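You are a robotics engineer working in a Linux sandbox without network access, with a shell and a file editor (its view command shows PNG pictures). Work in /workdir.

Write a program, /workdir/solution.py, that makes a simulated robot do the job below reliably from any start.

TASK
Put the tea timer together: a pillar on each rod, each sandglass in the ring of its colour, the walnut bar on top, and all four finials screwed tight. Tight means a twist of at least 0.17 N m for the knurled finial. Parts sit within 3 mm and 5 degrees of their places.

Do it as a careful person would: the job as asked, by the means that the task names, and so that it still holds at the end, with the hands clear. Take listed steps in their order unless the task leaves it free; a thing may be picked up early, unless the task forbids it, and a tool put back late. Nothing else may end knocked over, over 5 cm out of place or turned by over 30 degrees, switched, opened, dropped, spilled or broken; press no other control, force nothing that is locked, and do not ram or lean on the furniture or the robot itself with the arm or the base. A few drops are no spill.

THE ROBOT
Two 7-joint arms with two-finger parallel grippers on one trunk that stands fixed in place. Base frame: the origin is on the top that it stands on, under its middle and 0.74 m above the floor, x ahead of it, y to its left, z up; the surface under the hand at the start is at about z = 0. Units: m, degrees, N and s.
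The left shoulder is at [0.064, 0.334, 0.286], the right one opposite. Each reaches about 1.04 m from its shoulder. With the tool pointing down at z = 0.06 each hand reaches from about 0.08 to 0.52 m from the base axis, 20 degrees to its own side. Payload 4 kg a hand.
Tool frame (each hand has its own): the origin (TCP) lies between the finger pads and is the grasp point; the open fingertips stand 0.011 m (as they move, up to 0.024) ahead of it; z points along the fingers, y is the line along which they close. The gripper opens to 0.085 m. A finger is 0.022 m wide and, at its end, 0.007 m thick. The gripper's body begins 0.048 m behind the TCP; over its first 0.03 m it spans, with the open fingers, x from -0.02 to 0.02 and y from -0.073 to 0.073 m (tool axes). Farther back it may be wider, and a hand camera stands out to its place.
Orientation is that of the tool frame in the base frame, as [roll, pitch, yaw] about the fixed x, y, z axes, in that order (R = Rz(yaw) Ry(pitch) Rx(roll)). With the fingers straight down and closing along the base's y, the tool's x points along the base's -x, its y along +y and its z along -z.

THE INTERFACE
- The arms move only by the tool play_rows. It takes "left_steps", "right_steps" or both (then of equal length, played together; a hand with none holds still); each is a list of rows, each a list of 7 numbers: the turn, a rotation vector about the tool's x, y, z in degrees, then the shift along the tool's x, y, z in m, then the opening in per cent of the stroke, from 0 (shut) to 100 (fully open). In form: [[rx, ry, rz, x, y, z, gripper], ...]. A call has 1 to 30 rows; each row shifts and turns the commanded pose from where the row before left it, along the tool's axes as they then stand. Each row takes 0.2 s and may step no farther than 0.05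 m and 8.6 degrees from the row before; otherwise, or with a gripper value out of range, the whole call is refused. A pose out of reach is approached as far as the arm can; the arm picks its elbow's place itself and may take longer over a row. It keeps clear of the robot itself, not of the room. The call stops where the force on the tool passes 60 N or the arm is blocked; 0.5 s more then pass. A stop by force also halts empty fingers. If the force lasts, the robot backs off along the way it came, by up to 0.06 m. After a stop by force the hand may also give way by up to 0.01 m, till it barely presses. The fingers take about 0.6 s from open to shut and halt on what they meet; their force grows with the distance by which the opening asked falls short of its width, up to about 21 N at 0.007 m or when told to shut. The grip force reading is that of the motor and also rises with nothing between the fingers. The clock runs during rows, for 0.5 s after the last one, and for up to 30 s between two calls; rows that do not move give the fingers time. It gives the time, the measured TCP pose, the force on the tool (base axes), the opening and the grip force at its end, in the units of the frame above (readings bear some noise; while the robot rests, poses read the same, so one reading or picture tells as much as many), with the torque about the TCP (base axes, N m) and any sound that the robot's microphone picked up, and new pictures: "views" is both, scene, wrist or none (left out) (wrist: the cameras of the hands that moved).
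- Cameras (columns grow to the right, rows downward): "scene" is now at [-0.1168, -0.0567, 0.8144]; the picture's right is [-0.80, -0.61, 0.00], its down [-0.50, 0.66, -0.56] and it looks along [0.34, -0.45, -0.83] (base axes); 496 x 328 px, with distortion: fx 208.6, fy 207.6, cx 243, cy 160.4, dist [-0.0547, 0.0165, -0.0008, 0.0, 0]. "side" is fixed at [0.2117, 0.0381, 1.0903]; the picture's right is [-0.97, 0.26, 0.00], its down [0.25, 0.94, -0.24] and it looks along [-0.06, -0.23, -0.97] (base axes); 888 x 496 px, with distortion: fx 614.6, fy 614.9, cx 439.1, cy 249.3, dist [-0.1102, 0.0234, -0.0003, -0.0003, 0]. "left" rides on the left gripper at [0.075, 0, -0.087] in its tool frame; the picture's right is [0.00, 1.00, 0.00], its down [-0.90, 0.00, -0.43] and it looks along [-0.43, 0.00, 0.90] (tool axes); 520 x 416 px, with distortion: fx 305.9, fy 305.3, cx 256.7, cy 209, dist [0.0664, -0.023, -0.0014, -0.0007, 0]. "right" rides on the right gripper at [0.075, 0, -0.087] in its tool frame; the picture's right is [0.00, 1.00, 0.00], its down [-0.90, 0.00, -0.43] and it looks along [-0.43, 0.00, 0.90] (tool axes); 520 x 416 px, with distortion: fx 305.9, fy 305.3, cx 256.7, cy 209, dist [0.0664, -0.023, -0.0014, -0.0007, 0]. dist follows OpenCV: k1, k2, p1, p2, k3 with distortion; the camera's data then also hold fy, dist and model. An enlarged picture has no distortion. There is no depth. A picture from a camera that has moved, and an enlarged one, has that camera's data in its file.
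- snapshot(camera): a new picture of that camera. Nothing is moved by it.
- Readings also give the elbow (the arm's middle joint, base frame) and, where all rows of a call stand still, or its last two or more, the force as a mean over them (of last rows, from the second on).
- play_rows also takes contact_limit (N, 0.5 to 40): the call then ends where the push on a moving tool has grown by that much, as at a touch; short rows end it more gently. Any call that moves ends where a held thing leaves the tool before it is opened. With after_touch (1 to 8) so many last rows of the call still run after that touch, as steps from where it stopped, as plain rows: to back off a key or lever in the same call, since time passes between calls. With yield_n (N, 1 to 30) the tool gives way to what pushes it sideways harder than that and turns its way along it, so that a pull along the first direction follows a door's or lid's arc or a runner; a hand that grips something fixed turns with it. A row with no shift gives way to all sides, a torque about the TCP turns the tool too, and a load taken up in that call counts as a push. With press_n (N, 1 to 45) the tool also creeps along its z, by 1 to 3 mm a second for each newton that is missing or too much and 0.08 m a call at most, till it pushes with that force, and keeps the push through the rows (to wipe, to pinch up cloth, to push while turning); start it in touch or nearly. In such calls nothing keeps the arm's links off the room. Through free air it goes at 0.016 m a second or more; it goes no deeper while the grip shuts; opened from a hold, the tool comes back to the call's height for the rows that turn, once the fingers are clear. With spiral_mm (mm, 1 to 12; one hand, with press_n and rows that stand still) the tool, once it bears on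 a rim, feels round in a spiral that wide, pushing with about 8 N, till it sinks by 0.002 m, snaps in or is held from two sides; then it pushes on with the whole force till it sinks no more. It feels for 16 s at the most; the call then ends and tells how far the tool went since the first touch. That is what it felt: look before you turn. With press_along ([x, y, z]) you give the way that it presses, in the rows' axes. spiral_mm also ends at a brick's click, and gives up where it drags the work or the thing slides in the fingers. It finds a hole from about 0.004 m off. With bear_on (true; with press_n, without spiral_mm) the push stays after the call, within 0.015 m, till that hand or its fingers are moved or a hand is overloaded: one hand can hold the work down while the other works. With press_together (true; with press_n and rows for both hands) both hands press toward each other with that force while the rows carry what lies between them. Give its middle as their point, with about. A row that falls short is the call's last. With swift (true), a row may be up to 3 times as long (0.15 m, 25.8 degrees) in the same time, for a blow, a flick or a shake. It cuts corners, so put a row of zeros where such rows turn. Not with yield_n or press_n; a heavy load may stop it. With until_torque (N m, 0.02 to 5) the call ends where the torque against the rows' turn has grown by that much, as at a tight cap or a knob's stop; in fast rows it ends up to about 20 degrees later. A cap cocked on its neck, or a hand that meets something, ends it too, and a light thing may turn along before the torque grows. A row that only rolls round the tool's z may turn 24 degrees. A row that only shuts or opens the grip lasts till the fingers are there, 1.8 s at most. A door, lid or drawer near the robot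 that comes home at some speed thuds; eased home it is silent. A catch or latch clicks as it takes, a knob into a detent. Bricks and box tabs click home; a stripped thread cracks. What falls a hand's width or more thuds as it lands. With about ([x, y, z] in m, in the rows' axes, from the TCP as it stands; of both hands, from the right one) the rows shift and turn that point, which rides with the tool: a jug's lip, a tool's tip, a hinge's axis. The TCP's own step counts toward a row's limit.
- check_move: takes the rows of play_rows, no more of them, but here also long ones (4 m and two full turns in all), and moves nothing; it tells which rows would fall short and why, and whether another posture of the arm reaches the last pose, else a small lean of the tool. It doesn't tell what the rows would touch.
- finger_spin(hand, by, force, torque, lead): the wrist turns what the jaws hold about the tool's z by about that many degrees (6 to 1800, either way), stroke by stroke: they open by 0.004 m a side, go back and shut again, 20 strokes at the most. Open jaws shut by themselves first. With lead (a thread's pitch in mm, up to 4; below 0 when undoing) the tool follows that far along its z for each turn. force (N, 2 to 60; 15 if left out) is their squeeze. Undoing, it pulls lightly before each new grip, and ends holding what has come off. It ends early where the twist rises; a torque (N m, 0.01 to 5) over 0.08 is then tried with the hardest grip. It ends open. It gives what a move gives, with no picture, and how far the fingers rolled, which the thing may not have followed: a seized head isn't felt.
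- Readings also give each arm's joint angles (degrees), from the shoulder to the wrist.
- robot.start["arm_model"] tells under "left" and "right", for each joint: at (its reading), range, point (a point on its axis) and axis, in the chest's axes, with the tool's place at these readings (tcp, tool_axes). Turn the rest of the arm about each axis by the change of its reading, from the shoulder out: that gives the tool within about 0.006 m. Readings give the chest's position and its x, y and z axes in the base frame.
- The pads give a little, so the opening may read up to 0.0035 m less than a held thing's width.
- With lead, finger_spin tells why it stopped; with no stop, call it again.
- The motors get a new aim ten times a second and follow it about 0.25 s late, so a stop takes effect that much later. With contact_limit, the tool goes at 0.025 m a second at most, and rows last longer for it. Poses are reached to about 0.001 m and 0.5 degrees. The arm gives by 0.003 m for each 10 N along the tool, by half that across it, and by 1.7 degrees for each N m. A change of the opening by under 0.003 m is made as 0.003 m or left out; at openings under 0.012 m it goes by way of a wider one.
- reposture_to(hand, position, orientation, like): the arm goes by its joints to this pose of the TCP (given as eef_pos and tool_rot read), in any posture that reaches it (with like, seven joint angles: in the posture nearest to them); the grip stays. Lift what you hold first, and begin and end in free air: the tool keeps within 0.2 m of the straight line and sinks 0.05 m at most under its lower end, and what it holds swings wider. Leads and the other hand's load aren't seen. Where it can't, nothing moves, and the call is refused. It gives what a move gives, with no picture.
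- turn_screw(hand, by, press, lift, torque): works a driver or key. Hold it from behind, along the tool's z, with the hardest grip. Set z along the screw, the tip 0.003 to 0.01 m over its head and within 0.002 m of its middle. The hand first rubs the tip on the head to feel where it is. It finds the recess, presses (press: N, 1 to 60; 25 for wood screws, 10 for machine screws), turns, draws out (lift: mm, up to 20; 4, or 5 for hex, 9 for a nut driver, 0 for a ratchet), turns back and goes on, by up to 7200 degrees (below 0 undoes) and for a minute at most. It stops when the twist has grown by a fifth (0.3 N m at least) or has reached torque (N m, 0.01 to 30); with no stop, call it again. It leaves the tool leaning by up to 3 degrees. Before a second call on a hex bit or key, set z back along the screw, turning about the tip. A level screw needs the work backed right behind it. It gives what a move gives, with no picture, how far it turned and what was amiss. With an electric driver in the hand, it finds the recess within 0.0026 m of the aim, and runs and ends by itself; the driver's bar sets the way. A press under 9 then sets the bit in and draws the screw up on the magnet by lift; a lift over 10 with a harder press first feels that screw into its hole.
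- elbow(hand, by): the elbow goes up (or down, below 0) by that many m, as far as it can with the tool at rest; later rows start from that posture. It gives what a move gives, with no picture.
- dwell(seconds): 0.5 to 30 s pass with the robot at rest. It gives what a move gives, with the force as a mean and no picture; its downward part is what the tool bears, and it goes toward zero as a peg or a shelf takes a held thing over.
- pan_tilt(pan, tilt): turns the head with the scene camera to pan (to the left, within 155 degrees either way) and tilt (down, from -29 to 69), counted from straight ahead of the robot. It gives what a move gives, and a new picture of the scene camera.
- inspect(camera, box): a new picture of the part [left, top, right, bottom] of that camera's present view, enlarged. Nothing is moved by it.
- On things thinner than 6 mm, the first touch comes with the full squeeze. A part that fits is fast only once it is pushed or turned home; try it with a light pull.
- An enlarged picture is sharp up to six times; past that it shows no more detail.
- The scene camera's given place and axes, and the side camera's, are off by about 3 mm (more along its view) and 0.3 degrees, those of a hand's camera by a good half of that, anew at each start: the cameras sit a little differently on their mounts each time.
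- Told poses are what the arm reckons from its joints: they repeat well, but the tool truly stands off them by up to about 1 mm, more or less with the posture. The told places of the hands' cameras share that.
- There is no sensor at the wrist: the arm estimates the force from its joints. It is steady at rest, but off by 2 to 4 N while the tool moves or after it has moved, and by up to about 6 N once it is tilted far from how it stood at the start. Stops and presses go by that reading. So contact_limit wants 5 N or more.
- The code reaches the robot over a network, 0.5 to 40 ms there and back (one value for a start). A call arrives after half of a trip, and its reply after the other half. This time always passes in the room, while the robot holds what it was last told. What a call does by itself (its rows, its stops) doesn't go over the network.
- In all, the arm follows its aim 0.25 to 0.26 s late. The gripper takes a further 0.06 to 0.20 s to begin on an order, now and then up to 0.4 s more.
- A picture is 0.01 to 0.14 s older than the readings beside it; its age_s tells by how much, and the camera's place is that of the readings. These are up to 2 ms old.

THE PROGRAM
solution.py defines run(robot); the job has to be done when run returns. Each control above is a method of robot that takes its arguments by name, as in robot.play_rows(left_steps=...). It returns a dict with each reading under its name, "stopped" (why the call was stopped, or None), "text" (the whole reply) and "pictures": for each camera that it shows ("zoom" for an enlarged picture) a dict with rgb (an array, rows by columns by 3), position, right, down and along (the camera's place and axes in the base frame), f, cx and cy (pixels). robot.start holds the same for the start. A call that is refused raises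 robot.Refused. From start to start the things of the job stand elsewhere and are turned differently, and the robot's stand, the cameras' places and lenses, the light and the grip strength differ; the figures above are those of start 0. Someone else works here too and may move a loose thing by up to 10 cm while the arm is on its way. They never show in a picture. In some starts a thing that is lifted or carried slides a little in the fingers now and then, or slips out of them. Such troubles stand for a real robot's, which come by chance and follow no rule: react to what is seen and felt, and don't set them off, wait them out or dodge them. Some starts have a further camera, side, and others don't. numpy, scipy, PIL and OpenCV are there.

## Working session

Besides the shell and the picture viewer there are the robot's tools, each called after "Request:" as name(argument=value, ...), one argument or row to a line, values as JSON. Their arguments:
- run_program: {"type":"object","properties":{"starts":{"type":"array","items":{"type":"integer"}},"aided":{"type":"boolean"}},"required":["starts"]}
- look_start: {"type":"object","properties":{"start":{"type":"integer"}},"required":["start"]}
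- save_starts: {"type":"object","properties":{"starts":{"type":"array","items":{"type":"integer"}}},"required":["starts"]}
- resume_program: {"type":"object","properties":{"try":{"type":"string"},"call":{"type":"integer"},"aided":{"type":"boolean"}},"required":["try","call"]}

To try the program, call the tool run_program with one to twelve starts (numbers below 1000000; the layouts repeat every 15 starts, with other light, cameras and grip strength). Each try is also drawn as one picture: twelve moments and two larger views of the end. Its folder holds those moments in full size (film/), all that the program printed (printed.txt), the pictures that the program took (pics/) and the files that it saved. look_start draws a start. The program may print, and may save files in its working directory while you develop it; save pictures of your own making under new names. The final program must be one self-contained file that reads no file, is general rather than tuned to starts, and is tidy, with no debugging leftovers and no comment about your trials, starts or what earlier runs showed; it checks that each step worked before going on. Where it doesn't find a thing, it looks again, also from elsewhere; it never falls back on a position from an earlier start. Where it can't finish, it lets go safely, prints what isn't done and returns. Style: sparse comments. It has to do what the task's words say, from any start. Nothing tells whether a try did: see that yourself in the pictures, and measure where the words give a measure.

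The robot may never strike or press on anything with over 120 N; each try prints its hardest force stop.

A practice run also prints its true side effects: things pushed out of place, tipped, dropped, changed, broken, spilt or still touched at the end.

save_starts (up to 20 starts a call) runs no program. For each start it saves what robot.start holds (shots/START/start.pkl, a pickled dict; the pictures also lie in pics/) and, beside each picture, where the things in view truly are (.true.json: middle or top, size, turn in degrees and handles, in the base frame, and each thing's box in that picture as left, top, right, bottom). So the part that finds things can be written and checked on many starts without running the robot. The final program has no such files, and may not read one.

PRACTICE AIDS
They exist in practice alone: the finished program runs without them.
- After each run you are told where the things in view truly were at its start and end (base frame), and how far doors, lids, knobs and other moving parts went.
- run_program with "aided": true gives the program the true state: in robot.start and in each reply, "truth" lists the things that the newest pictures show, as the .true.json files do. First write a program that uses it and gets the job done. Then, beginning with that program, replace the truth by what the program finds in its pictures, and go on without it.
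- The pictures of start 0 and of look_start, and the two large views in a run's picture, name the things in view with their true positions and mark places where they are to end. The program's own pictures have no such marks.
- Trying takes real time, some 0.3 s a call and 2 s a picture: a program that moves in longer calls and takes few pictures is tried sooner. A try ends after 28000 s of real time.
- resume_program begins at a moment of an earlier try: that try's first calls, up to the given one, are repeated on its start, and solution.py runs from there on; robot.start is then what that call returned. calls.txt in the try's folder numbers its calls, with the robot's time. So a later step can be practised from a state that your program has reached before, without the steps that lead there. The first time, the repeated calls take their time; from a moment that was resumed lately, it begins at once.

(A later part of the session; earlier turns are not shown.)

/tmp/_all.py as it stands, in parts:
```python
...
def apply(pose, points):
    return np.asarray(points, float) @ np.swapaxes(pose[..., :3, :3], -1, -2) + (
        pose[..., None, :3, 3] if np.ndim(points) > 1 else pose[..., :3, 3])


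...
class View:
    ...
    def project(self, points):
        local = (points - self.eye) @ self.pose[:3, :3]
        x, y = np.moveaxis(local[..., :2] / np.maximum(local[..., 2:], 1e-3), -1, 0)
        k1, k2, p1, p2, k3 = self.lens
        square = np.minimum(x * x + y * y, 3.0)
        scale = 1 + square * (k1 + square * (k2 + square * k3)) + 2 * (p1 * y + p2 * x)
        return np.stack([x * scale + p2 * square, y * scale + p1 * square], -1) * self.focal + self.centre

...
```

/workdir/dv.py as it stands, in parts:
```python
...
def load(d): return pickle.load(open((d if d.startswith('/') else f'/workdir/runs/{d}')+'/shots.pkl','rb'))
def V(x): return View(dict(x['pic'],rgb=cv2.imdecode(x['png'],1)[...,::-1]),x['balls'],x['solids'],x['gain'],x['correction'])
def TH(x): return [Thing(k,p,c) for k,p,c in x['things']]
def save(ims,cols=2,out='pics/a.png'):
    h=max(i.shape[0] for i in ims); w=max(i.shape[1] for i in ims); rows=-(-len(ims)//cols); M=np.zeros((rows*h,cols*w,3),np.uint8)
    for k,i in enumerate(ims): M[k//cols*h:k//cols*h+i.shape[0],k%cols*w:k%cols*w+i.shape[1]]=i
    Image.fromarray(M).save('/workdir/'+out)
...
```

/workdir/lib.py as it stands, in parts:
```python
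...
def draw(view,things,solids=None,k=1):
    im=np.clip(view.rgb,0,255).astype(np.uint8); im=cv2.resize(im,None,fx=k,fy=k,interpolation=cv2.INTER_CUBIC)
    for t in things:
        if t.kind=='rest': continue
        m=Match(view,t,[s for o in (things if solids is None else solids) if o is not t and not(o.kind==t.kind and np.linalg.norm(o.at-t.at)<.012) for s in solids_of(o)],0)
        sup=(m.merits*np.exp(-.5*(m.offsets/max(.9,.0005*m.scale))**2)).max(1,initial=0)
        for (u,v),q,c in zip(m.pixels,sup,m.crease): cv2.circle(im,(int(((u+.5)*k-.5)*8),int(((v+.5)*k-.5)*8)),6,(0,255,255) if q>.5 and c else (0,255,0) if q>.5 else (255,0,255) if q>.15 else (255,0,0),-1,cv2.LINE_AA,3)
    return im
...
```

```bash
cd /workdir && cat dv.py; grep -n "^ *view\(7[6-9]\|8[0-6]\) " runs/026_start62/log.txt; awk '/^ *425 /,/^ *445 /' runs/026_start62/log.txt | cut -c1-330
```

```text
"""dev viewer: load(dir) -> list of shots; V(x) -> View; TH(x) -> things"""
from lib import *
def load(d): return pickle.load(open((d if d.startswith('/') else f'/workdir/runs/{d}')+'/shots.pkl','rb'))
def V(x): return View(dict(x['pic'],rgb=cv2.imdecode(x['png'],1)[...,::-1]),x['balls'],x['solids'],x['gain'],x['correction'])
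def TH(x): return [Thing(k,p,c) for k,p,c in x['things']]
def save(ims,cols=2,out='pics/a.png'):
    h=max(i.shape[0] for i in ims); w=max(i.shape[1] for i in ims); rows=-(-len(ims)//cols); M=np.zeros((rows*h,cols*w,3),np.uint8)
    for k,i in enumerate(ims): M[k//cols*h:k//cols*h+i.shape[0],k%cols*w:k%cols*w+i.shape[1]]=i
    Image.fromarray(M).save('/workdir/'+out)
def main():
    S=load(sys.argv[1]); ims=[]
    for a in sys.argv[2:]:
        mode=a.lstrip('0123456789-'); x=S[int(a[:len(a)-len(mode)])]; v=V(x)
        im=classes(v) if 'c' in mode else np.clip(v.rgb,0,255).astype(np.uint8) if 'r' in mode else draw(v,TH(x),k=2 if 'z' in mode else 1)
        if im.shape[1]>1100: im=cv2.resize(im,None,fx=1040/im.shape[1],fy=1040/im.shape[1],interpolation=cv2.INTER_AREA)
        ims.append(cv2.putText(np.ascontiguousarray(im),f"{a} {x['tag']} {x['camera']}",(4,14),0,.45,(255,255,0),1))
    save(ims,min(len(ims),3 if ims[0].shape[1]<600 else 2))
def refence(sp,g): sp.fence(np.reshape([(*t.middle,.13 if t.upright else min(g.depth(t),.2)) for t in sp.things],(-1,4)),g.edges())
def rebuild(run,i,S=None):
    """Space and Ground as at shot i"""
    S=S or load(run); st=start(int(run.split('start')[1])%15); sp=Space([Arm(h,st) for h in('left','right')],st); g=Ground(sp)
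    mapped=[k for k in range(i+1) if S[k]['tag'] in('search','calibrate','rummage','look_at')]
    for k in mapped:
        v=V(S[k]); sp.things=TH(S[min(k+1,len(S)-1)])
        if S[k]['camera']=='side': g.reset()
        g.vote(v); g.add(v); refence(sp,g)
    sp.things=TH(S[i]); sp.clutter=KDTree(g.clutter()); return sp,g
if __name__=='__main__': main()
525:  view76 call 270 right
671:  view77 call 419 right
677:  view78 call 421 right
683:  view79 call 426 right
690:    view80 call 429 right
692:  view81 call 430 right
696:    view82 call 432 right
708:    view83 call 440 right
716:  view84 call 445 right
721:      view85 call 447 right
726:      view86 call 449 right
  425 play_rows r 707.9 [0.3324, -0.5398, 0.1856] [-179.8, 10.0, -37.5] F [-1.3, -0.2, -0.5] T -0.08 gap 0.0248 gf 19.2   
  view79 call 426 right
  gauge finial True sc 0.72/0.74 foot [ 1.7 -0.2 29.1] d [-1.1 -0.2  2.1] rot [-0.  -0.5  0. ]
< take = True
> put(right, slot(finial,-0.03), None)
  > approach(right, stop([ 0.233 -0.286  0.157],cost 0.7))
    427 reposture_to r 711.1 [0.2331, -0.2858, 0.1866] [179.9, 9.2, 15.0] F [-1.1, 1.6, 0.4] T -0.04 gap 0.0248 gf 20.0   [5.4, 0.0, -8.8, 133.0, 0.3, 56.2, 0.6]
  > sight_base(right)
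    view80 call 429 right
    track base True sc 0.75/0.34 at [ 0.2507 -0.3086 -0.    ] d [-0.  -0.7  0. ] tilt 0.0 yaw -45.48
  view81 call 430 right
  gauge finial True sc 0.60/0.74 foot [ 1.8 -0.2 29. ] d [ 0.1  0.  -0. ] rot [ 0.   0.3 -0. ]
  > insert(right, , 0.0055)
    431 play_rows r 712.8 [0.2322, -0.2859, 0.1678] [179.9, 9.3, 14.9] F [-3.8, 0.0, 1.4] T 0.02 gap 0.0248 gf 19.8 {'contact_limit': 12.0}  
    view82 call 432 right
    gauge finial True sc 0.61/0.72 foot [ 1.8  0.  29. ] d [ 0.1  0.2 -0. ] rot [ 0.   0.2 -0. ]
    track base True sc 0.75/0.37 at [ 0.2508 -0.3087 -0.    ] d [ 0.1 -0.1  0. ] tilt 0.0 yaw -45.51
    433 play_rows r 713.8 [0.2324, -0.2859, 0.1656] [179.8, 10.0, 14.9] F [-1.7, 1.3, 0.6] T -0.08 gap 0.0248 gf 20.0 {'contact_limit': 12.0}  
    434 play_rows r 714.5 [0.2334, -0.2862, 0.1658] [179.8, 9.9, 14.9] F [-2.1, 0.9, 1.5] T -0.03 gap 0.0248 gf 19.7   
    435 play_rows r 715.2 [0.2324, -0.287, 0.1663] [179.8, 10.0, 14.8] F [-2.0, 2.1, -0.2] T -0.03 gap 0.0248 gf 19.8   
    436 play_rows r 716.0 [0.2323, -0.2859, 0.1661] [179.8, 9.9, 14.9] F [-1.4, 1.8, -0.2] T -0.08 gap 0.0248 gf 20.2   
    437 play_rows r 717.3 [0.2334, -0.286, 0.1602] [179.8, 9.9, 14.9] F [-1.9, 1.7, -0.1] T 0.01 gap 0.0248 gf 19.7 {'contact_limit': 6.0} ["stopped in row 4 (right hand): the force on the tool changed by as much as was asked; the commanded pose now lies on the row's line, as far along as the tool got"] 
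    438 play_rows r 718.2 [0.2332, -0.2865, 0.1599] [179.8, 9.9, 14.9] F [-1.1, 0.3, 0.8] T 0.04 gap 0.0248 gf 19.6 {'contact_limit': 6.0} ["stopped in row 2 (right hand): the force on the tool changed by as much as was asked; the commanded pose now lies on the row's line, as far along as the tool got"] 
    lowered 0.0024630866158410203 [ 0.4 -0.1  2.5]
    EVENT jam finial 2.5
    439 play_rows r 719.1 [0.233, -0.2866, 0.1679] [179.8, 9.9, 14.9] F [-2.2, 0.1, -0.8] T -0.08 gap 0.0248 gf 20.6 {'contact_limit': 12.0}  
    view83 call 440 right
    gauge finial True sc 0.64/0.74 foot [ 1.1 -0.2 30.2] d [-0.8 -0.2  1.2] rot [ 0.  -2.8 -0. ]
    track base True sc 0.75/0.38 at [ 0.2509 -0.3085 -0.    ] d [0.  0.2 0. ] tilt 0.0 yaw -45.52
    441 play_rows r 720.2 [0.2323, -0.2866, 0.1675] [179.7, 6.8, 14.9] F [-0.6, 0.3, -0.2] T -0.13 gap 0.0248 gf 19.7 {'contact_limit': 12.0}  
    442 play_rows r 721.7 [0.2315, -0.2868, 0.1589] [179.7, 6.8, 14.9] F [-0.8, 0.5, 0.5] T -0.06 gap 0.0248 gf 19.6 {'contact_limit': 6.0} ["stopped in row 5 (right hand): the force on the tool changed by as much as was asked; the commanded pose now lies on the row's line, as far along as the tool got"] 
    lowered 0.0002838112466428677 [-0.8 -0.3  0.3]
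  443 play_rows r 722.6 [0.2324, -0.2862, 0.1594] [179.7, 6.8, 14.9] F [-1.8, 0.5, 0.5] T -0.06 gap 0.0373 gf 0.1  ['heard: thud'] 
  444 play_rows r 723.9 [0.2319, -0.286, 0.1876] [179.9, 9.2, 14.9] F [-2.3, 0.2, -0.2] T -0.16 gap 0.0373 gf 0.0   
  view84 call 445 right
  > confirm((slot(finial,-0.03)), view84)
    track base True sc 0.76/0.35 at [ 0.251  -0.3087 -0.    ] d [ 0.1 -0.2 -0. ] tilt 0.0 yaw -45.45
    > look_at([ 0.23   -0.2873  0.1415], ([ 0.3184 -0.2624  0.2636]))
      446 reposture_to r 726.7 [0.2988, -0.2484, 0.3235] [-179.9, 20.1, 30.1] F [-1.9, 0.6, 0.2] T -0.13 gap 0.0373 gf 0.1   [18.1, 7.7, -4.3, 98.6, 3.1, 93.6, 7.3]
      view85 call 447 right
    < look_at = view85
    track base True sc 0.76/0.49 at [ 0.2513 -0.3083 -0.    ] d [0.3 0.4 0. ] tilt 0.0 yaw -45.42
    > look_at([ 0.2303 -0.2869  0.1415], ([ 0.3184 -0.2624  0.2636], [ 0.3871 -0.1968  0.3813]))
      448 reposture_to r 729.0 [0.2989, -0.3273, 0.3239] [-179.8, 19.9, -29.9] F [-1.8, 2.6, -0.2] T 0.03 gap 0.0373 gf 0.0   [-6.5, 4.4, 2.6, 102.4, -7.3, 91.9, -19.8]
      view86 call 449 right
    < look_at = view86
    track base True sc 0.83/0.22 at [ 0.2514 -0.3085 -0.    ] d [ 0.1 -0.2 -0. ] tilt 0.0 yaw -45.39
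  < confirm raised Trouble('the finial is not in its place')
  EVENT Trouble the finial is not in its place
< put raised Trouble('the finial is not in its place')
> recover(the finial is not in its place)
  > let_go()
  > let_go()
  > search()
    view87 call 459 scene
    track holder True sc 0.82/1.00 at [ 0.1361 -0.1213 -0.    ] d [0. 0. 0.] tilt 0.0 yaw 47.81
    track finial True sc 0.81/1.00 at [ 0.2975 -0.4773 -0.    ] d [0. 0. 0.] tilt 0.0
    missing [('finial', '')] clutter 464 [2.7s]
    view88 call 460 left
    missing [('finial', '')] clutter 514 [1.2s]
    view89 call 461 right
    missing [('finial', '')] clutter 915 [1.8s]
    > rummage([ 0.2303 -0.2871  0.    ], 4)
      > look_at([ 0.2303 -0.2871  0.    ], ())
        462 reposture_to r 738.0 [0.2429, -0.2877, 0.1986] [-179.9, 0.1, 0.0] F [-1.1, 1.0, -0.2] T 0.07 gap 0.0373 gf 0.1   [10.7, -8.0, -1.5, 136.2, -0.4, 51.9, -11.9]
        view90 call 463 right
      < look_at = view90
      track finial True sc 0.71/0.61 at [ 0.2971 -0.478  -0.    ] d [-0.4 -0.6  0. ] tilt 0.0
      missing [('finial', '')] clutter 915 [0.7s]
      > look_at([ 0.2303 -0.2871  0.    ], ([ 0.3191 -0.2874  0.2877]))
        464 reposture_to r 741.0 [0.2702, -0.218, 0.1824] [-180.0, 20.1, 60.1] F [-1.1, 0.9, 2.6] T 0.15 gap 0.0373 gf 0.0   [36.2, 14.9, -1.6, 119.4, 8.7, 64.7, 17.2]
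        view91 call 465 right
      < look_at = view91
      missing [('finial', '')] clutter 915 [1.2s]
      > look_at([ 0.2303 -0.2871  0.    ], ([ 0.3191 -0.2874  0.2877], [ 0.3209 -0.1292  0.2401]))
        466 reposture_to r 744.6 [0.1909, -0.2182, 0.1824] [179.9, 20.1, 119.9] F [-0.5, -0.8, 1.4] T -0.09 gap 0.0373 gf 0.1   [65.3, 1.1, -3.6, 136.8, 18.9, 56.4, 38.6]
        view92 call 467 right
      < look_at = view92
      missing [('finial', '')] clutter 915 [1.2s]
      UNEARTH finial [90, 91, 92] [ 0.23  -0.287  0.   ] no sc 0.31 tilt 94 true [0.314, -0.372, 0.135] tilt 0 yaw -122.0 err [ -56.   77. -100.]
      > look_at([ 0.2303 -0.2871  0.    ], ([ 0.3191 -0.2874  0.2877], [ 0.3209 -0.1292  0.2401], [ 0.1393 -0.1297  0.2403]))
        468 reposture_to r 753.9 [0.222, -0.2771, 0.1767] [179.6, 16.0, 29.7] F [-2.0, 0.7, 0.8] T 0.08 gap 0.0373 gf 0.1   [21.9, 5.5, -0.2, 131.6, 2.9, 58.7, 5.8]
        469 reposture_to r 756.5 [0.2702, -0.3562, 0.1819] [179.9, 19.9, -60.1] F [-1.2, 0.6, -0.4] T 0.06 gap 0.0373 gf 0.1   [-22.4, 9.7, 2.1, 126.7, -13.4, 60.8, -27.2]
        view93 call 470 right
      < look_at = view93
      missing [('finial', '')] clutter 915 [1.6s]
      UNEARTH finial [90, 91, 92, 93] [ 0.23  -0.287  0.   ] YES sc 0.68 tilt 90 true [0.117, -0.337, 0.013] tilt 90 yaw -158.0 err [-1.  0. -0.]
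> choose((<finial [ 0.1207 -0.3487  0.0127] tilt 90.0 yaw 21.4 sc 0.68/0.70>), (slot(finial,-0.09), slot(finial,-0.03), slot(finial,0.03)))
> shove(<finial [ 0.1207 -0.3487  0.0127] tilt 90.0 yaw 21.4 sc 0.68/0.70>)
< shove = False [2.5s]
> set_aside(<finial [ 0.1207 -0.3487  0.0127] tilt 90.0 yaw 21.4 sc 0.68/0.70>)
> choose((<finial [ 0.2971 -0.478  -0.    ] tilt 0.0 yaw 0.0 sc 0.80/1.00>, <finial [ 0.2622 -0.5184  0.    ] tilt 0.0 yaw -0.0 sc 0.75/1.00>, <finial [ 0.1207 -0.3487  0.0127] tilt 90.0 yaw 21.4 sc 0.68/0.70>), (slot(finial,-0.09), slot(finial,-0.03), slot(finial,0.03)))
< choose = (<finial [ 0.2622 -0.5184  0.    ] tilt 0.0 yaw -0.0 sc 0.75/1.00>, plan(right,cost 2.1,lean 20), slot(finial,-0.03), None) [1.3s]
> take(<finial [ 0.2622 -0.5184  0.    ] tilt 0.0 yaw -0.0 sc 0.75/1.00>, plan(right,cost 2.1,lean 20))
  471 play_rows r 769.1 [0.2701, -0.356, 0.182] [179.9, 19.8, -59.9] F [-1.1, 0.6, -0.4] T 0.07 gap 0.0373 gf 0.0   
  > approach(right, stop([ 0.266 -0.518  0.028],cost 0.1))
    472 reposture_to r 772.7 [0.2663, -0.5184, 0.1856] [-179.8, 20.0, 7.5] F [-0.5, 2.5, 0.7] T 0.14 gap 0.0373 gf 0.1   [-30.2, 17.2, -0.7, 115.0, 13.2, 64.7, 29.6]
  view94 call 474 right
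  track finial True sc 0.75/1.00 at [ 0.2974 -0.4769 -0.    ] d [ 0.2  1.  -0. ] tilt 0.0
  track finial True sc 0.56/1.00 at [ 0.2618 -0.5185 -0.    ] d [-0.4 -0.1 -0. ] tilt 0.0
  track finial True sc 0.75/1.00 at [ 0.1216 -0.3482  0.0127] d [ 0.9  0.5 -0. ] tilt 90.0
  track finial True sc 0.56/1.00 at [ 0.2618 -0.5185 -0.    ] d [-0. -0. -0.] tilt 0.0
  475 play_rows r 778.4 [0.2648, -0.5179, 0.0631] [-179.8, 20.0, 7.5] F [-1.4, 0.0, 0.2] T 0.08 gap 0.0373 gf 0.1 {'contact_limit': 12.0}  
  view95 call 476 right
  track finial True sc 0.68/1.00 at [ 0.2613 -0.5185 -0.    ] d [-0.5  0.  -0. ] tilt 0.0
  477 play_rows r 780.5 [0.2654, -0.518, 0.0282] [-179.8, 20.0, 7.5] F [-1.4, 1.8, 1.9] T 0.05 gap 0.0373 gf 0.0 {'contact_limit': 8.0}  
  478 play_rows r 781.4 [0.2655, -0.518, 0.0283] [-179.8, 20.0, 7.5] F [-1.3, 1.9, 2.2] T 0.05 gap 0.0248 gf 19.7   
  479 play_rows r 783.5 [0.265, -0.5176, 0.1865] [-179.8, 20.0, 7.5] F [-0.8, 0.4, -0.1] T 0.04 gap 0.0248 gf 20.0   
  view96 call 480 right
  gauge finial True sc 0.79/0.72 foot [ 5.5 -0.1 26.8] d [-0.2 -0.1 -1.3] rot [ 0.  -1.8  0. ]
< take = True
> put(right, slot(finial,-0.03), None)
  > approach(right, stop([ 0.233 -0.286  0.156],cost 1.4))
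    481 reposture_to r 786.4 [0.2332, -0.2863, 0.1851] [-179.7, 18.2, 15.0] F [-0.9, -0.2, -0.5] T -0.03 gap 0.0248 gf 20.4   [11.5, 7.5, -2.6, 127.9, 0.4, 62.7, 0.6]
  > sight_base(right)
    view97 call 483 right
    track base True sc 0.72/0.35 at [ 0.2512 -0.3087 -0.    ] d [-0.3 -0.2 -0. ] tilt 0.0 yaw -45.47
  view98 call 484 right
  gauge finial True sc 0.45/0.72 foot [ 5.4 -0.  26.8] d [-0.  0.  0.] rot [-0.  -0.1  0. ]
  > insert(right, , 0.0055)
    485 play_rows r 788.0 [0.2333, -0.2867, 0.1665] [-179.8, 18.1, 15.0] F [-0.2, 1.2, 0.7] T 0.12 gap 0.0248 gf 19.7 {'contact_limit': 12.0}  
    view99 call 486 right
    gauge finial True sc 0.56/0.74 foot [ 5.4  0.  26.8] d [-0.   0.1  0. ] rot [-0.  -0.1  0. ]
    track base True sc 0.69/0.38 at [ 0.2512 -0.3085 -0.    ] d [ 0.1  0.2 -0. ] tilt 0.0 yaw -45.46
    487 play_rows r 789.1 [0.2332, -0.2869, 0.1641] [-179.8, 18.2, 15.0] F [-1.6, 0.8, 1.4] T 0.14 gap 0.0248 gf 20.0 {'contact_limit': 12.0}  
    488 play_rows r 789.8 [0.2334, -0.2858, 0.1641] [-179.8, 18.2, 15.0] F [-0.9, 0.9, 1.3] T 0.09 gap 0.0248 gf 19.9   
    489 play_rows r 790.5 [0.2331, -0.2867, 0.1636] [-179.8, 18.2, 15.0] F [-0.5, 1.3, 2.0] T 0.2 gap 0.0248 gf 20.1   
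    490 play_rows r 791.9 [0.2327, -0.2865, 0.1567] [-179.7, 18.2, 15.0] F [-1.1, 0.8, 2.2] T -0.09 gap 0.0248 gf 19.8 {'contact_limit': 6.0} ["stopped in row 4 (right hand): the force on the tool changed by as much as was asked; the commanded pose now lies on the row's line, as far along as the tool got"] 
    lowered 0.0010210590527328645 [-0.4 -0.   1. ]
  491 play_rows r 792.9 [0.2327, -0.2865, 0.1567] [-179.7, 18.2, 15.0] F [-1.2, 0.6, 1.8] T -0.09 gap 0.0373 gf 0.0   
  492 play_rows r 794.2 [0.2324, -0.2863, 0.1858] [-179.7, 18.1, 15.0] F [-0.7, 1.0, 1.0] T -0.07 gap 0.0373 gf 0.1   
  view100 call 493 right
  > confirm((slot(finial,-0.03)), view100)
    track base True sc 0.73/0.37 at [ 0.251  -0.3083 -0.    ] d [-0.2  0.2 -0. ] tilt 0.0 yaw -45.46
> screw(slot(finial,-0.03))
  494 play_rows l 795.6 [0.2971, 0.1308, 0.3427] [-180.0, 0.0, -39.7] F [1.5, 0.4, -1.9] T 0.05 gap 0.0367 gf 0.1   
  > approach(left, stop([ 0.23  -0.287  0.154],cost 2.3))
    > park(right, [..], [..])
      < way_to(right, [-0.6981 -0.1047  0.      2.0595  0.      1.1868 -0.0105]) = ([ 0.199   0.1292  0.0471  2.234  -0.007   1.0978 -0.0105], [-0.0031  0.0817  0.0337  2.1033  0.0298  1.0543 -0.059 ], [-0.6981 -0.1047  0.      2.0595  0.      1.1868 -0.0105])
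      495 reposture_to r 797.1 [0.3213, -0.3145, 0.2159] [-178.1, 5.5, 4.2] F [-1.2, 2.0, 0.0] T -0.07 gap 0.0373 gf 0.1   [4.0, 4.6, 3.1, 120.6, -2.2, 60.4, 4.3]
      496 reposture_to r 799.5 [0.2497, -0.4894, 0.2777] [-179.8, 0.1, -39.4] F [-0.2, 0.9, -0.7] T -0.03 gap 0.0373 gf 0.1   [-38.5, -6.0, 1.8, 117.8, 0.0, 68.3, 0.9]
    < park = True
    497 reposture_to l 805.8 [0.2301, -0.2873, 0.2042] [180.0, -0.1, 35.3] F [1.2, 0.7, -1.9] T 0.03 gap 0.0367 gf 0.1   [75.1, 51.3, 1.7, 45.2, -1.2, 83.6, -109.3]
  view101 call 499 left
  track base True sc 0.76/0.32 at [ 0.2502 -0.3086 -0.    ] d [-0.9 -0.3 -0. ] tilt 0.0 yaw -45.28
  500 play_rows l 808.5 [0.2295, -0.2875, 0.1546] [180.0, -0.1, 35.3] F [0.1, 0.5, -1.5] T -0.19 gap 0.0367 gf 0.1 {'contact_limit': 12.0}  
< truncated lines 186-594 >
...72 [1.2s]
      > look_at([ 0.1182 -0.3212  0.013 ], ([ 0.2756 -0.4112  0.2523], [ 0.2752 -0.2301  0.2525]))
        867 reposture_to r 1471.5 [0.1188, -0.1996, 0.2517] [-179.9, 19.9, 90.0] F [-1.7, 0.8, 1.9] T 0.0 gap 0.0121 gf 0.2   [68.7, -3.3, -6.4, 124.5, 4.7, 78.1, 13.1]
        view121 call 868 right
      < look_at = view121
      missing [('finial', '')] clutter 2843 [1.4s]
      UNEARTH finial [119, 120, 121] [ 0.118 -0.321  0.013] YES sc 0.68 tilt 122 true [0.116, -0.321, 0.011] tilt 122 yaw -122.0 err [-0. -0. -1.]
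> choose((<finial [ 0.1238 -0.3288  0.0171] tilt 122.0 yaw -64.2 sc 0.68/0.84>), (slot(finial,-0.09)))
> shove(<finial [ 0.1238 -0.3288  0.0171] tilt 122.0 yaw -64.2 sc 0.68/0.84>)
< shove = False [2.2s]
> set_aside(<finial [ 0.1238 -0.3288  0.0171] tilt 122.0 yaw -64.2 sc 0.68/0.84>)
> choose((<finial [ 0.1238 -0.3288  0.0171] tilt 122.0 yaw -64.2 sc 0.68/0.84>), (slot(finial,-0.09)))
> shove(<finial [ 0.1238 -0.3288  0.0171] tilt 122.0 yaw -64.2 sc 0.68/0.84>)
< shove = False [2.1s]
> recover(no way was found to bring a finial to its place)
  > let_go()
  > let_go()
  > search()
    view122 call 878 scene
    track holder True sc 0.80/1.00 at [ 0.1361 -0.1213 -0.    ] d [0. 0. 0.] tilt 0.0 yaw 47.81
    missing [('finial', '')] clutter 596 [2.7s]
    view123 call 879 left
    missing [('finial', '')] clutter 2872 [1.3s]
    view124 call 880 right
    missing [('finial', '')] clutter 2872 [1.1s]
    > rummage([ 0.1167 -0.3237  0.013 ], 4)
      > look_at([ 0.1167 -0.3237  0.013 ], ())
        881 reposture_to r 1490.6 [0.1569, -0.2552, 0.1948] [-179.9, 20.1, 60.0] F [-1.5, 0.9, 1.6] T 0.13 gap 0.0121 gf 0.0   [54.1, 0.0, 6.7, 134.7, 4.6, 65.1, 9.9]
        view125 call 882 right
      < look_at = view125
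      missing [('finial', '')] clutter 2872 [1.1s]
      > look_at([ 0.1167 -0.3237  0.013 ], ([ 0.2079 -0.1665  0.2524]))
        883 reposture_to r 1494.8 [0.1963, -0.3245, 0.1947] [-179.9, 19.8, -0.1] F [-1.9, 1.0, 0.6] T 0.12 gap 0.0121 gf 0.1   [6.4, 2.1, 5.7, 132.4, -0.6, 65.3, -0.4]
        view126 call 884 right
      < look_at = view126
      missing [('finial', '')] clutter 2970 [1.2s]
      > look_at([ 0.1167 -0.3237  0.013 ], ([ 0.2079 -0.1665  0.2524], [ 0.2981 -0.3241  0.2533]))
        885 reposture_to r 1498.9 [0.1557, -0.3926, 0.1951] [-180.0, 20.1, -60.1] F [-2.1, 0.6, -0.2] T -0.12 gap 0.0121 gf 0.0   [-38.3, -1.5, 7.9, 136.1, -5.0, 65.0, -10.9]
        view127 call 886 right
      < look_at = view127
      missing [('finial', '')] clutter 2890 [1.7s]
      UNEARTH finial [125, 126, 127] [ 0.117 -0.324  0.013] YES sc 0.73 tilt 122 true [0.116, -0.321, 0.011] tilt 122 yaw -122.0 err [-0.  0. -1.]
> choose((<finial [ 0.1236 -0.3286  0.0171] tilt 122.0 yaw -59.8 sc 0.73/1.00>), (slot(finial,-0.09)))
> shove(<finial [ 0.1236 -0.3286  0.0171] tilt 122.0 yaw -59.8 sc 0.73/1.00>)
< shove = False [2.2s]
> set_aside(<finial [ 0.1236 -0.3286  0.0171] tilt 122.0 yaw -59.8 sc 0.73/1.00>)
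> choose((<finial [ 0.1236 -0.3286  0.0171] tilt 122.0 yaw -59.8 sc 0.73/1.00>), (slot(finial,-0.09)))
> shove(<finial [ 0.1236 -0.3286  0.0171] tilt 122.0 yaw -59.8 sc 0.73/1.00>)
< shove = False [2.2s]
> recover(no way was found to bring a finial to its place)
  > let_go()
  > let_go()
  > search()
    view128 call 896 scene
    track holder True sc 0.82/1.00 at [ 0.1361 -0.1213 -0.    ] d [0. 0. 0.] tilt 0.0 yaw 47.81
    missing [('finial', '')] clutter 700 [2.8s]
    view129 call 897 left
    missing [('finial', '')] clutter 2931 [1.2s]
    view130 call 898 right
    missing [('finial', '')] clutter 2931 [1.6s]
    > rummage([ 0.1183 -0.3209  0.013 ], 4)
      > look_at([ 0.1183 -0.3209  0.013 ], ())
        899 reposture_to r 1518.0 [0.1869, -0.3612, 0.1951] [179.7, 20.1, -30.0] F [-3.0, 1.0, -2.1] T -0.06 gap 0.0121 gf 0.1   [-25.1, 1.7, -4.2, 132.9, -3.0, 65.4, -7.3]
        view131 call 900 right
      < look_at = view131
      missing [('finial', '')] clutter 2808 [1.4s]
      > look_at([ 0.1183 -0.3209  0.013 ], ([ 0.2762 -0.4114  0.2526]))
        901 reposture_to r 1522.2 [0.1872, -0.2821, 0.1949] [179.8, 20.1, 29.7] F [-0.1, -0.2, 0.9] T -0.01 gap 0.0121 gf 0.0   [13.7, 2.8, -11.3, 131.9, 2.5, 65.4, 3.2]
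        view132 call 902 right
      < look_at = view132
      missing [('finial', '')] clutter 2808 [1.1s]
      > look_at([ 0.1183 -0.3209  0.013 ], ([ 0.2762 -0.4114  0.2526], [ 0.2759 -0.2306  0.2526]))
        903 reposture_to r 1525.4 [0.1642, -0.2334, 0.2218] [179.5, 20.0, 59.8] F [-1.9, 0.8, 0.9] T 0.06 gap 0.0121 gf 0.1   [26.3, 0.3, -23.9, 127.8, 4.1, 71.6, 7.7]
        904 reposture_to r 1528.2 [0.1185, -0.1996, 0.251] [179.9, 20.0, 90.0] F [-0.2, 0.7, 3.1] T 0.0 gap 0.0121 gf 0.1   [73.0, -3.3, -2.8, 124.8, 4.9, 78.0, 12.5]
        view133 call 905 right
      < look_at = view133
      missing [('finial', '')] clutter 2704 [1.0s]
      UNEARTH finial [131, 132, 133] [ 0.118 -0.321  0.013] YES sc 0.67 tilt 122 true [0.116, -0.321, 0.011] tilt 122 yaw -122.0 err [-0.  0. -1.]
> choose((<finial [ 0.1235 -0.3288  0.0171] tilt 122.0 yaw -24.6 sc 0.67/0.87>), (slot(finial,-0.09)))
> shove(<finial [ 0.1235 -0.3288  0.0171] tilt 122.0 yaw -24.6 sc 0.67/0.87>)
< shove = False [2.3s]
> set_aside(<finial [ 0.1235 -0.3288  0.0171] tilt 122.0 yaw -24.6 sc 0.67/0.87>)
> choose((<finial [ 0.1235 -0.3288  0.0171] tilt 122.0 yaw -24.6 sc 0.67/0.87>), (slot(finial,-0.09)))
> shove(<finial [ 0.1235 -0.3288  0.0171] tilt 122.0 yaw -24.6 sc 0.67/0.87>)
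< shove = False [2.5s]
> recover(no way was found to bring a finial to its place)
  > let_go()
  > let_go()
  > search()
    view134 call 915 scene
    track holder True sc 0.79/1.00 at [ 0.1361 -0.1213 -0.    ] d [0. 0. 0.] tilt 0.0 yaw 47.81
    missing [('finial', '')] clutter 596 [2.9s]
    view135 call 916 left
    missing [('finial', '')] clutter 2842 [1.2s]
    view136 call 917 right
    missing [('finial', '')] clutter 2842 [1.1s]
    > rummage([ 0.1181 -0.3234  0.013 ], 4)
      > look_at([ 0.1181 -0.3234  0.013 ], ())
        918 reposture_to r 1547.3 [0.1584, -0.255, 0.1953] [-179.8, 19.9, 60.0] F [-3.4, 1.3, 0.6] T 0.15 gap 0.0121 gf 0.1   [57.8, -0.3, 10.7, 134.7, 4.6, 65.0, 10.1]
        view137 call 919 right
      < look_at = view137
      missing [('finial', '')] clutter 2842 [1.1s]
      > look_at([ 0.1181 -0.3234  0.013 ], ([ 0.2091 -0.1665  0.2532]))
        920 reposture_to r 1551.7 [0.1978, -0.3238, 0.1951] [179.8, 20.2, 0.0] F [-1.7, 1.4, -1.8] T 0.2 gap 0.0121 gf 0.0   [10.2, 2.6, 9.2, 131.9, -0.6, 65.7, -0.5]
        view138 call 921 right
      < look_at = view138
      missing [('finial', '')] clutter 3438 [1.3s]
      > look_at([ 0.1181 -0.3234  0.013 ], ([ 0.2091 -0.1665  0.2532], [ 0.3003 -0.3226  0.2527]))
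        922 reposture_to r 1556.2 [0.1572, -0.3921, 0.195] [-179.8, 20.0, -59.8] F [-1.5, 1.4, -1.0] T 0.02 gap 0.0121 gf 0.0   [-38.6, -1.5, 7.5, 136.1, -5.2, 64.9, -10.7]
        view139 call 923 right
      < look_at = view139
      missing [('finial', '')] clutter 3438 [1.6s]
      UNEARTH finial [137, 138, 139] [ 0.118 -0.323  0.013] YES sc 0.72 tilt 122 true [0.116, -0.321, 0.011] tilt 122 yaw -122.0 err [-0.  0. -1.]
> choose((<finial [ 0.1236 -0.3286  0.0171] tilt 122.0 yaw -69.4 sc 0.72/1.00>), (slot(finial,-0.09)))
> shove(<finial [ 0.1236 -0.3286  0.0171] tilt 122.0 yaw -69.4 sc 0.72/1.00>)
< shove = False [2.4s]
> set_aside(<finial [ 0.1236 -0.3286  0.0171] tilt 122.0 yaw -69.4 sc 0.72/1.00>)
> choose((<finial [ 0.1236 -0.3286  0.0171] tilt 122.0 yaw -69.4 sc 0.72/1.00>), (slot(finial,-0.09)))
> shove(<finial [ 0.1236 -0.3286  0.0171] tilt 122.0 yaw -69.4 sc 0.72/1.00>)
< shove = False [2.2s]
> recover(no way was found to bring a finial to its place)
  > let_go()
  > let_go()
  > search()
    view140 call 933 scene
    track holder True sc 0.82/1.00 at [ 0.1361 -0.1213 -0.    ] d [0. 0. 0.] tilt 0.0 yaw 47.81
    missing [('finial', '')] clutter 684 [2.6s]
    view141 call 934 left
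    missing [('finial', '')] clutter 2939 [1.1s]
    view142 call 935 right
    missing [('finial', '')] clutter 2939 [1.7s]
    > rummage([ 0.1183 -0.3204  0.013 ], 4)
      > look_at([ 0.1183 -0.3204  0.013 ], ())
        936 reposture_to r 1575.4 [0.1868, -0.3607, 0.195] [-179.8, 20.1, -29.8] F [-2.7, 0.6, 1.4] T 0.04 gap 0.0121 gf 0.0   [-25.8, 1.6, -4.5, 133.0, -3.2, 65.3, -6.6]
        view143 call 937 right
      < look_at = view143
      missing [('finial', '')] clutter 2727 [1.5s]
      > look_at([ 0.1183 -0.3204  0.013 ], ([ 0.2758 -0.4114  0.2525]))
        938 reposture_to r 1579.7 [0.187, -0.2807, 0.1946] [179.8, 20.0, 30.0] F [-0.8, 0.1, 0.6] T 0.03 gap 0.0121 gf 0.0   [13.8, 2.8, -11.6, 131.9, 2.5, 65.4, 3.2]
        view144 call 939 right
      < look_at = view144
      missing [('finial', '')] clutter 2727 [1.1s]
      > look_at([ 0.1183 -0.3204  0.013 ], ([ 0.2758 -0.4114  0.2525], [ 0.2752 -0.2289  0.2526]))
        940 reposture_to r 1582.9 [0.1637, -0.2324, 0.2221] [179.6, 19.9, 60.1] F [-1.9, 0.7, 0.7] T -0.1 gap 0.0121 gf 0.1   [26.3, 0.3, -24.2, 127.7, 4.0, 71.7, 7.8]
        941 reposture_to r 1585.8 [0.1188, -0.199, 0.2512] [179.9, 20.0, 89.8] F [-1.2, 0.4, 1.5] T 0.05 gap 0.0121 gf 0.2   [72.7, -3.2, -3.0, 124.6, 4.9, 78.0, 12.4]
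        view145 call 942 right
      < look_at = view145
      missing [('finial', '')] clutter 2639 [1.4s]
      UNEARTH finial [143, 144, 145] [ 0.118 -0.32   0.013] YES sc 0.65 tilt 122 true [0.116, -0.321, 0.011] tilt 122 yaw -122.0 err [-0. -0. -1.]
> choose((<finial [ 0.1234 -0.3289  0.0171] tilt 122.0 yaw -36.3 sc 0.65/0.85>), (slot(finial,-0.09)))
> shove(<finial [ 0.1234 -0.3289  0.0171] tilt 122.0 yaw -36.3 sc 0.65/0.85>)
< shove = False [2.1s]
> set_aside(<finial [ 0.1234 -0.3289  0.0171] tilt 122.0 yaw -36.3 sc 0.65/0.85>)
> choose((<finial [ 0.1234 -0.3289  0.0171] tilt 122.0 yaw -36.3 sc 0.65/0.85>), (slot(finial,-0.09)))
> shove(<finial [ 0.1234 -0.3289  0.0171] tilt 122.0 yaw -36.3 sc 0.65/0.85>)
< shove = False [2.4s]
> recover(no way was found to bring a finial to its place)
  > let_go()
  > let_go()
  > search()
    view146 call 952 scene
    track holder True sc 0.80/1.00 at [ 0.1361 -0.1213 -0.    ] d [0. 0. 0.] tilt 0.0 yaw 47.81
    missing [('finial', '')] clutter 596 [3.0s]
    view147 call 953 left
    missing [('finial', '')] clutter 2812 [1.6s]
    view148 call 954 right
    missing [('finial', '')] clutter 2812 [1.5s]
    > rummage([ 0.1149 -0.3247  0.013 ], 4)
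      > look_at([ 0.1149 -0.3247  0.013 ], ())
        955 reposture_to r 1607.2 [0.1551, -0.2564, 0.1954] [-179.9, 20.0, 60.2] F [-1.8, 2.1, 1.4] T 0.1 gap 0.0121 gf 0.0   [58.0, -0.6, 10.1, 135.0, 4.6, 65.2, 9.6]
        view149 call 956 right
      < look_at = view149
      missing [('finial', '')] clutter 2812 [1.5s]
      > look_at([ 0.1149 -0.3247  0.013 ], ([ 0.2055 -0.1673  0.2534]))
        957 reposture_to r 1612.0 [0.194, -0.3251, 0.195] [-180.0, 19.8, -0.1] F [-1.9, 0.9, 0.4] T 0.13 gap 0.0121 gf 0.0   [5.3, 1.8, 4.6, 132.6, -0.4, 65.3, -0.5]
        view150 call 958 right
      < look_at = view150
      missing [('finial', '')] clutter 2909 [1.4s]
      > look_at([ 0.1149 -0.3247  0.013 ], ([ 0.2055 -0.1673  0.2534], [ 0.296  -0.3245  0.2533]))
        959 reposture_to r 1616.3 [0.1538, -0.3933, 0.1955] [180.0, 20.1, -60.0] F [-2.6, 1.8, -0.4] T -0.05 gap 0.0121 gf 0.0   [-41.4, -1.6, 5.4, 136.1, -4.8, 65.2, -10.4]
        view151 call 960 right
      < look_at = view151
      missing [('finial', '')] clutter 2909 [2.1s]
      UNEARTH finial [149, 150, 151] [ 0.115 -0.325  0.013] YES sc 0.72 tilt 122 true [0.116, -0.321, 0.011] tilt 122 yaw -122.0 err [-0. -0. -1.]
> choose((<finial [ 0.1238 -0.3287  0.0171] tilt 122.0 yaw -39.8 sc 0.72/1.00>), (slot(finial,-0.09)))
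> shove(<finial [ 0.1238 -0.3287  0.0171] tilt 122.0 yaw -39.8 sc 0.72/1.00>)
< shove = False [2.7s]
> set_aside(<finial [ 0.1238 -0.3287  0.0171] tilt 122.0 yaw -39.8 sc 0.72/1.00>)
> choose((<finial [ 0.1238 -0.3287  0.0171] tilt 122.0 yaw -39.8 sc 0.72/1.00>), (slot(finial,-0.09)))
> shove(<finial [ 0.1238 -0.3287  0.0171] tilt 122.0 yaw -39.8 sc 0.72/1.00>)
< shove = False [2.7s]
> recover(no way was found to bring a finial to its place)
  > let_go()
  > let_go()
  > search()
    view152 call 970 scene
    track holder True sc 0.82/1.00 at [ 0.1361 -0.1213 -0.    ] d [0. 0. 0.] tilt 0.0 yaw 47.81
    missing [('finial', '')] clutter 716 [3.1s]
    view153 call 971 left
    missing [('finial', '')] clutter 2971 [1.4s]
    view154 call 972 right
    missing [('finial', '')] clutter 2971 [1.7s]
    > rummage([ 0.1186 -0.321   0.013 ], 4)
      > look_at([ 0.1186 -0.321   0.013 ], ())
        973 reposture_to r 1639.0 [0.1581, -0.3898, 0.1955] [180.0, 20.0, -60.0] F [-1.1, 1.8, -1.6] T -0.02 gap 0.0121 gf 0.0   [-40.6, -1.5, 4.7, 136.0, -5.3, 65.1, -11.6]
        view155 call 974 right
      < look_at = view155
      missing [('finial', '')] clutter 2971 [1.6s]
      > look_at([ 0.1186 -0.321   0.013 ], ([ 0.2098 -0.4782  0.2535]))
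        975 reposture_to r 1643.4 [0.1979, -0.3217, 0.1957] [180.0, 20.1, 0.0] F [-3.3, 0.6, 1.4] T 0.0 gap 0.0121 gf 0.1   [-0.5, 2.8, -2.2, 131.6, -0.6, 65.7, -1.4]
        view156 call 976 right
      < look_at = view156
      missing [('finial', '')] clutter 3066 [1.4s]
      > look_at([ 0.1186 -0.321   0.013 ], ([ 0.2098 -0.4782  0.2535], [ 0.3    -0.3212  0.2533]))
        977 reposture_to r 1647.6 [0.1585, -0.2522, 0.1953] [-179.9, 19.8, 59.9] F [-0.6, 0.4, 1.5] T -0.04 gap 0.0121 gf 0.1   [22.6, 1.0, -25.1, 133.5, 4.9, 65.0, 9.2]
        view157 call 978 right
      < look_at = view157
      missing [('finial', '')] clutter 2947 [1.2s]
      UNEARTH finial [155, 156, 157] [ 0.119 -0.321  0.013] YES sc 0.74 tilt 122 true [0.116, -0.321, 0.011] tilt 122 yaw -122.0 err [-0. -0. -1.]
> choose((<finial [ 0.1238 -0.3288  0.0171] tilt 122.0 yaw -47.0 sc 0.74/1.00>), (slot(finial,-0.09)))
> shove(<finial [ 0.1238 -0.3288  0.0171] tilt 122.0 yaw -47.0 sc 0.74/1.00>)
< shove = False [2.4s]
> set_aside(<finial [ 0.1238 -0.3288  0.0171] tilt 122.0 yaw -47.0 sc 0.74/1.00>)
> choose((<finial [ 0.1238 -0.3288  0.0171] tilt 122.0 yaw -47.0 sc 0.74/1.00>), (slot(finial,-0.09)))
> shove(<finial [ 0.1238 -0.3288  0.0171] tilt 122.0 yaw -47.0 sc 0.74/1.00>)
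< shove = False [2.3s]
> let_go()
Traceback (most recent call last):
  File "solution.py", line 2255, in run
    try: _run(robot)
         ~~~~^^^^^^^
  File "solution.py", line 2117, in run
    job.assemble()
    ~~~~~~~~~~~~^^
  File "solution.py", line 1745, in assemble
    self.recover(trouble)
    ~~~~~~~~~~~~^^^^^^^^^
  File "solution.py", line 2245, in recover
    if DEV['rec'] > MAX_REC or s.drive.reading['time_s'] > 3600: raise KeyError('DEV GUARD ' + str(t))
                                                                 ^^^^^^^^^^^^^^^^^^^^^^^^^^^^^^^^^^^^^
KeyError: 'DEV GUARD no way was found to bring a finial to its place'
```

```bash
cd /workdir && cat > t34.py <<'E'
from dv import *
S=load(sys.argv[1]); ims=[]
for a in sys.argv[2:]:
    x=S[int(a)]; v=V(x); T=TH(x)
    tool=x['tools'][x['camera']]; c=v.project(apply(tool,[0,0,0.02])[None])[0]
    raw=np.clip(v.rgb,0,255).astype(np.uint8); k=3
    im=draw(v,T,k=k); raw=cv2.resize(raw,None,fx=k,fy=k,interpolation=cv2.INTER_CUBIC)
    u,w=np.int32(c*k); r=65*k
    ims.append((raw[w-r:w+r,u-r:u+r],im[w-r:w+r,u-r:u+r]))
save([i[0] for i in ims]+[i[1] for i in ims],len(ims))
E
python3 t34.py 026_start62 79 82 83 99
```

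```text
(no output)
```

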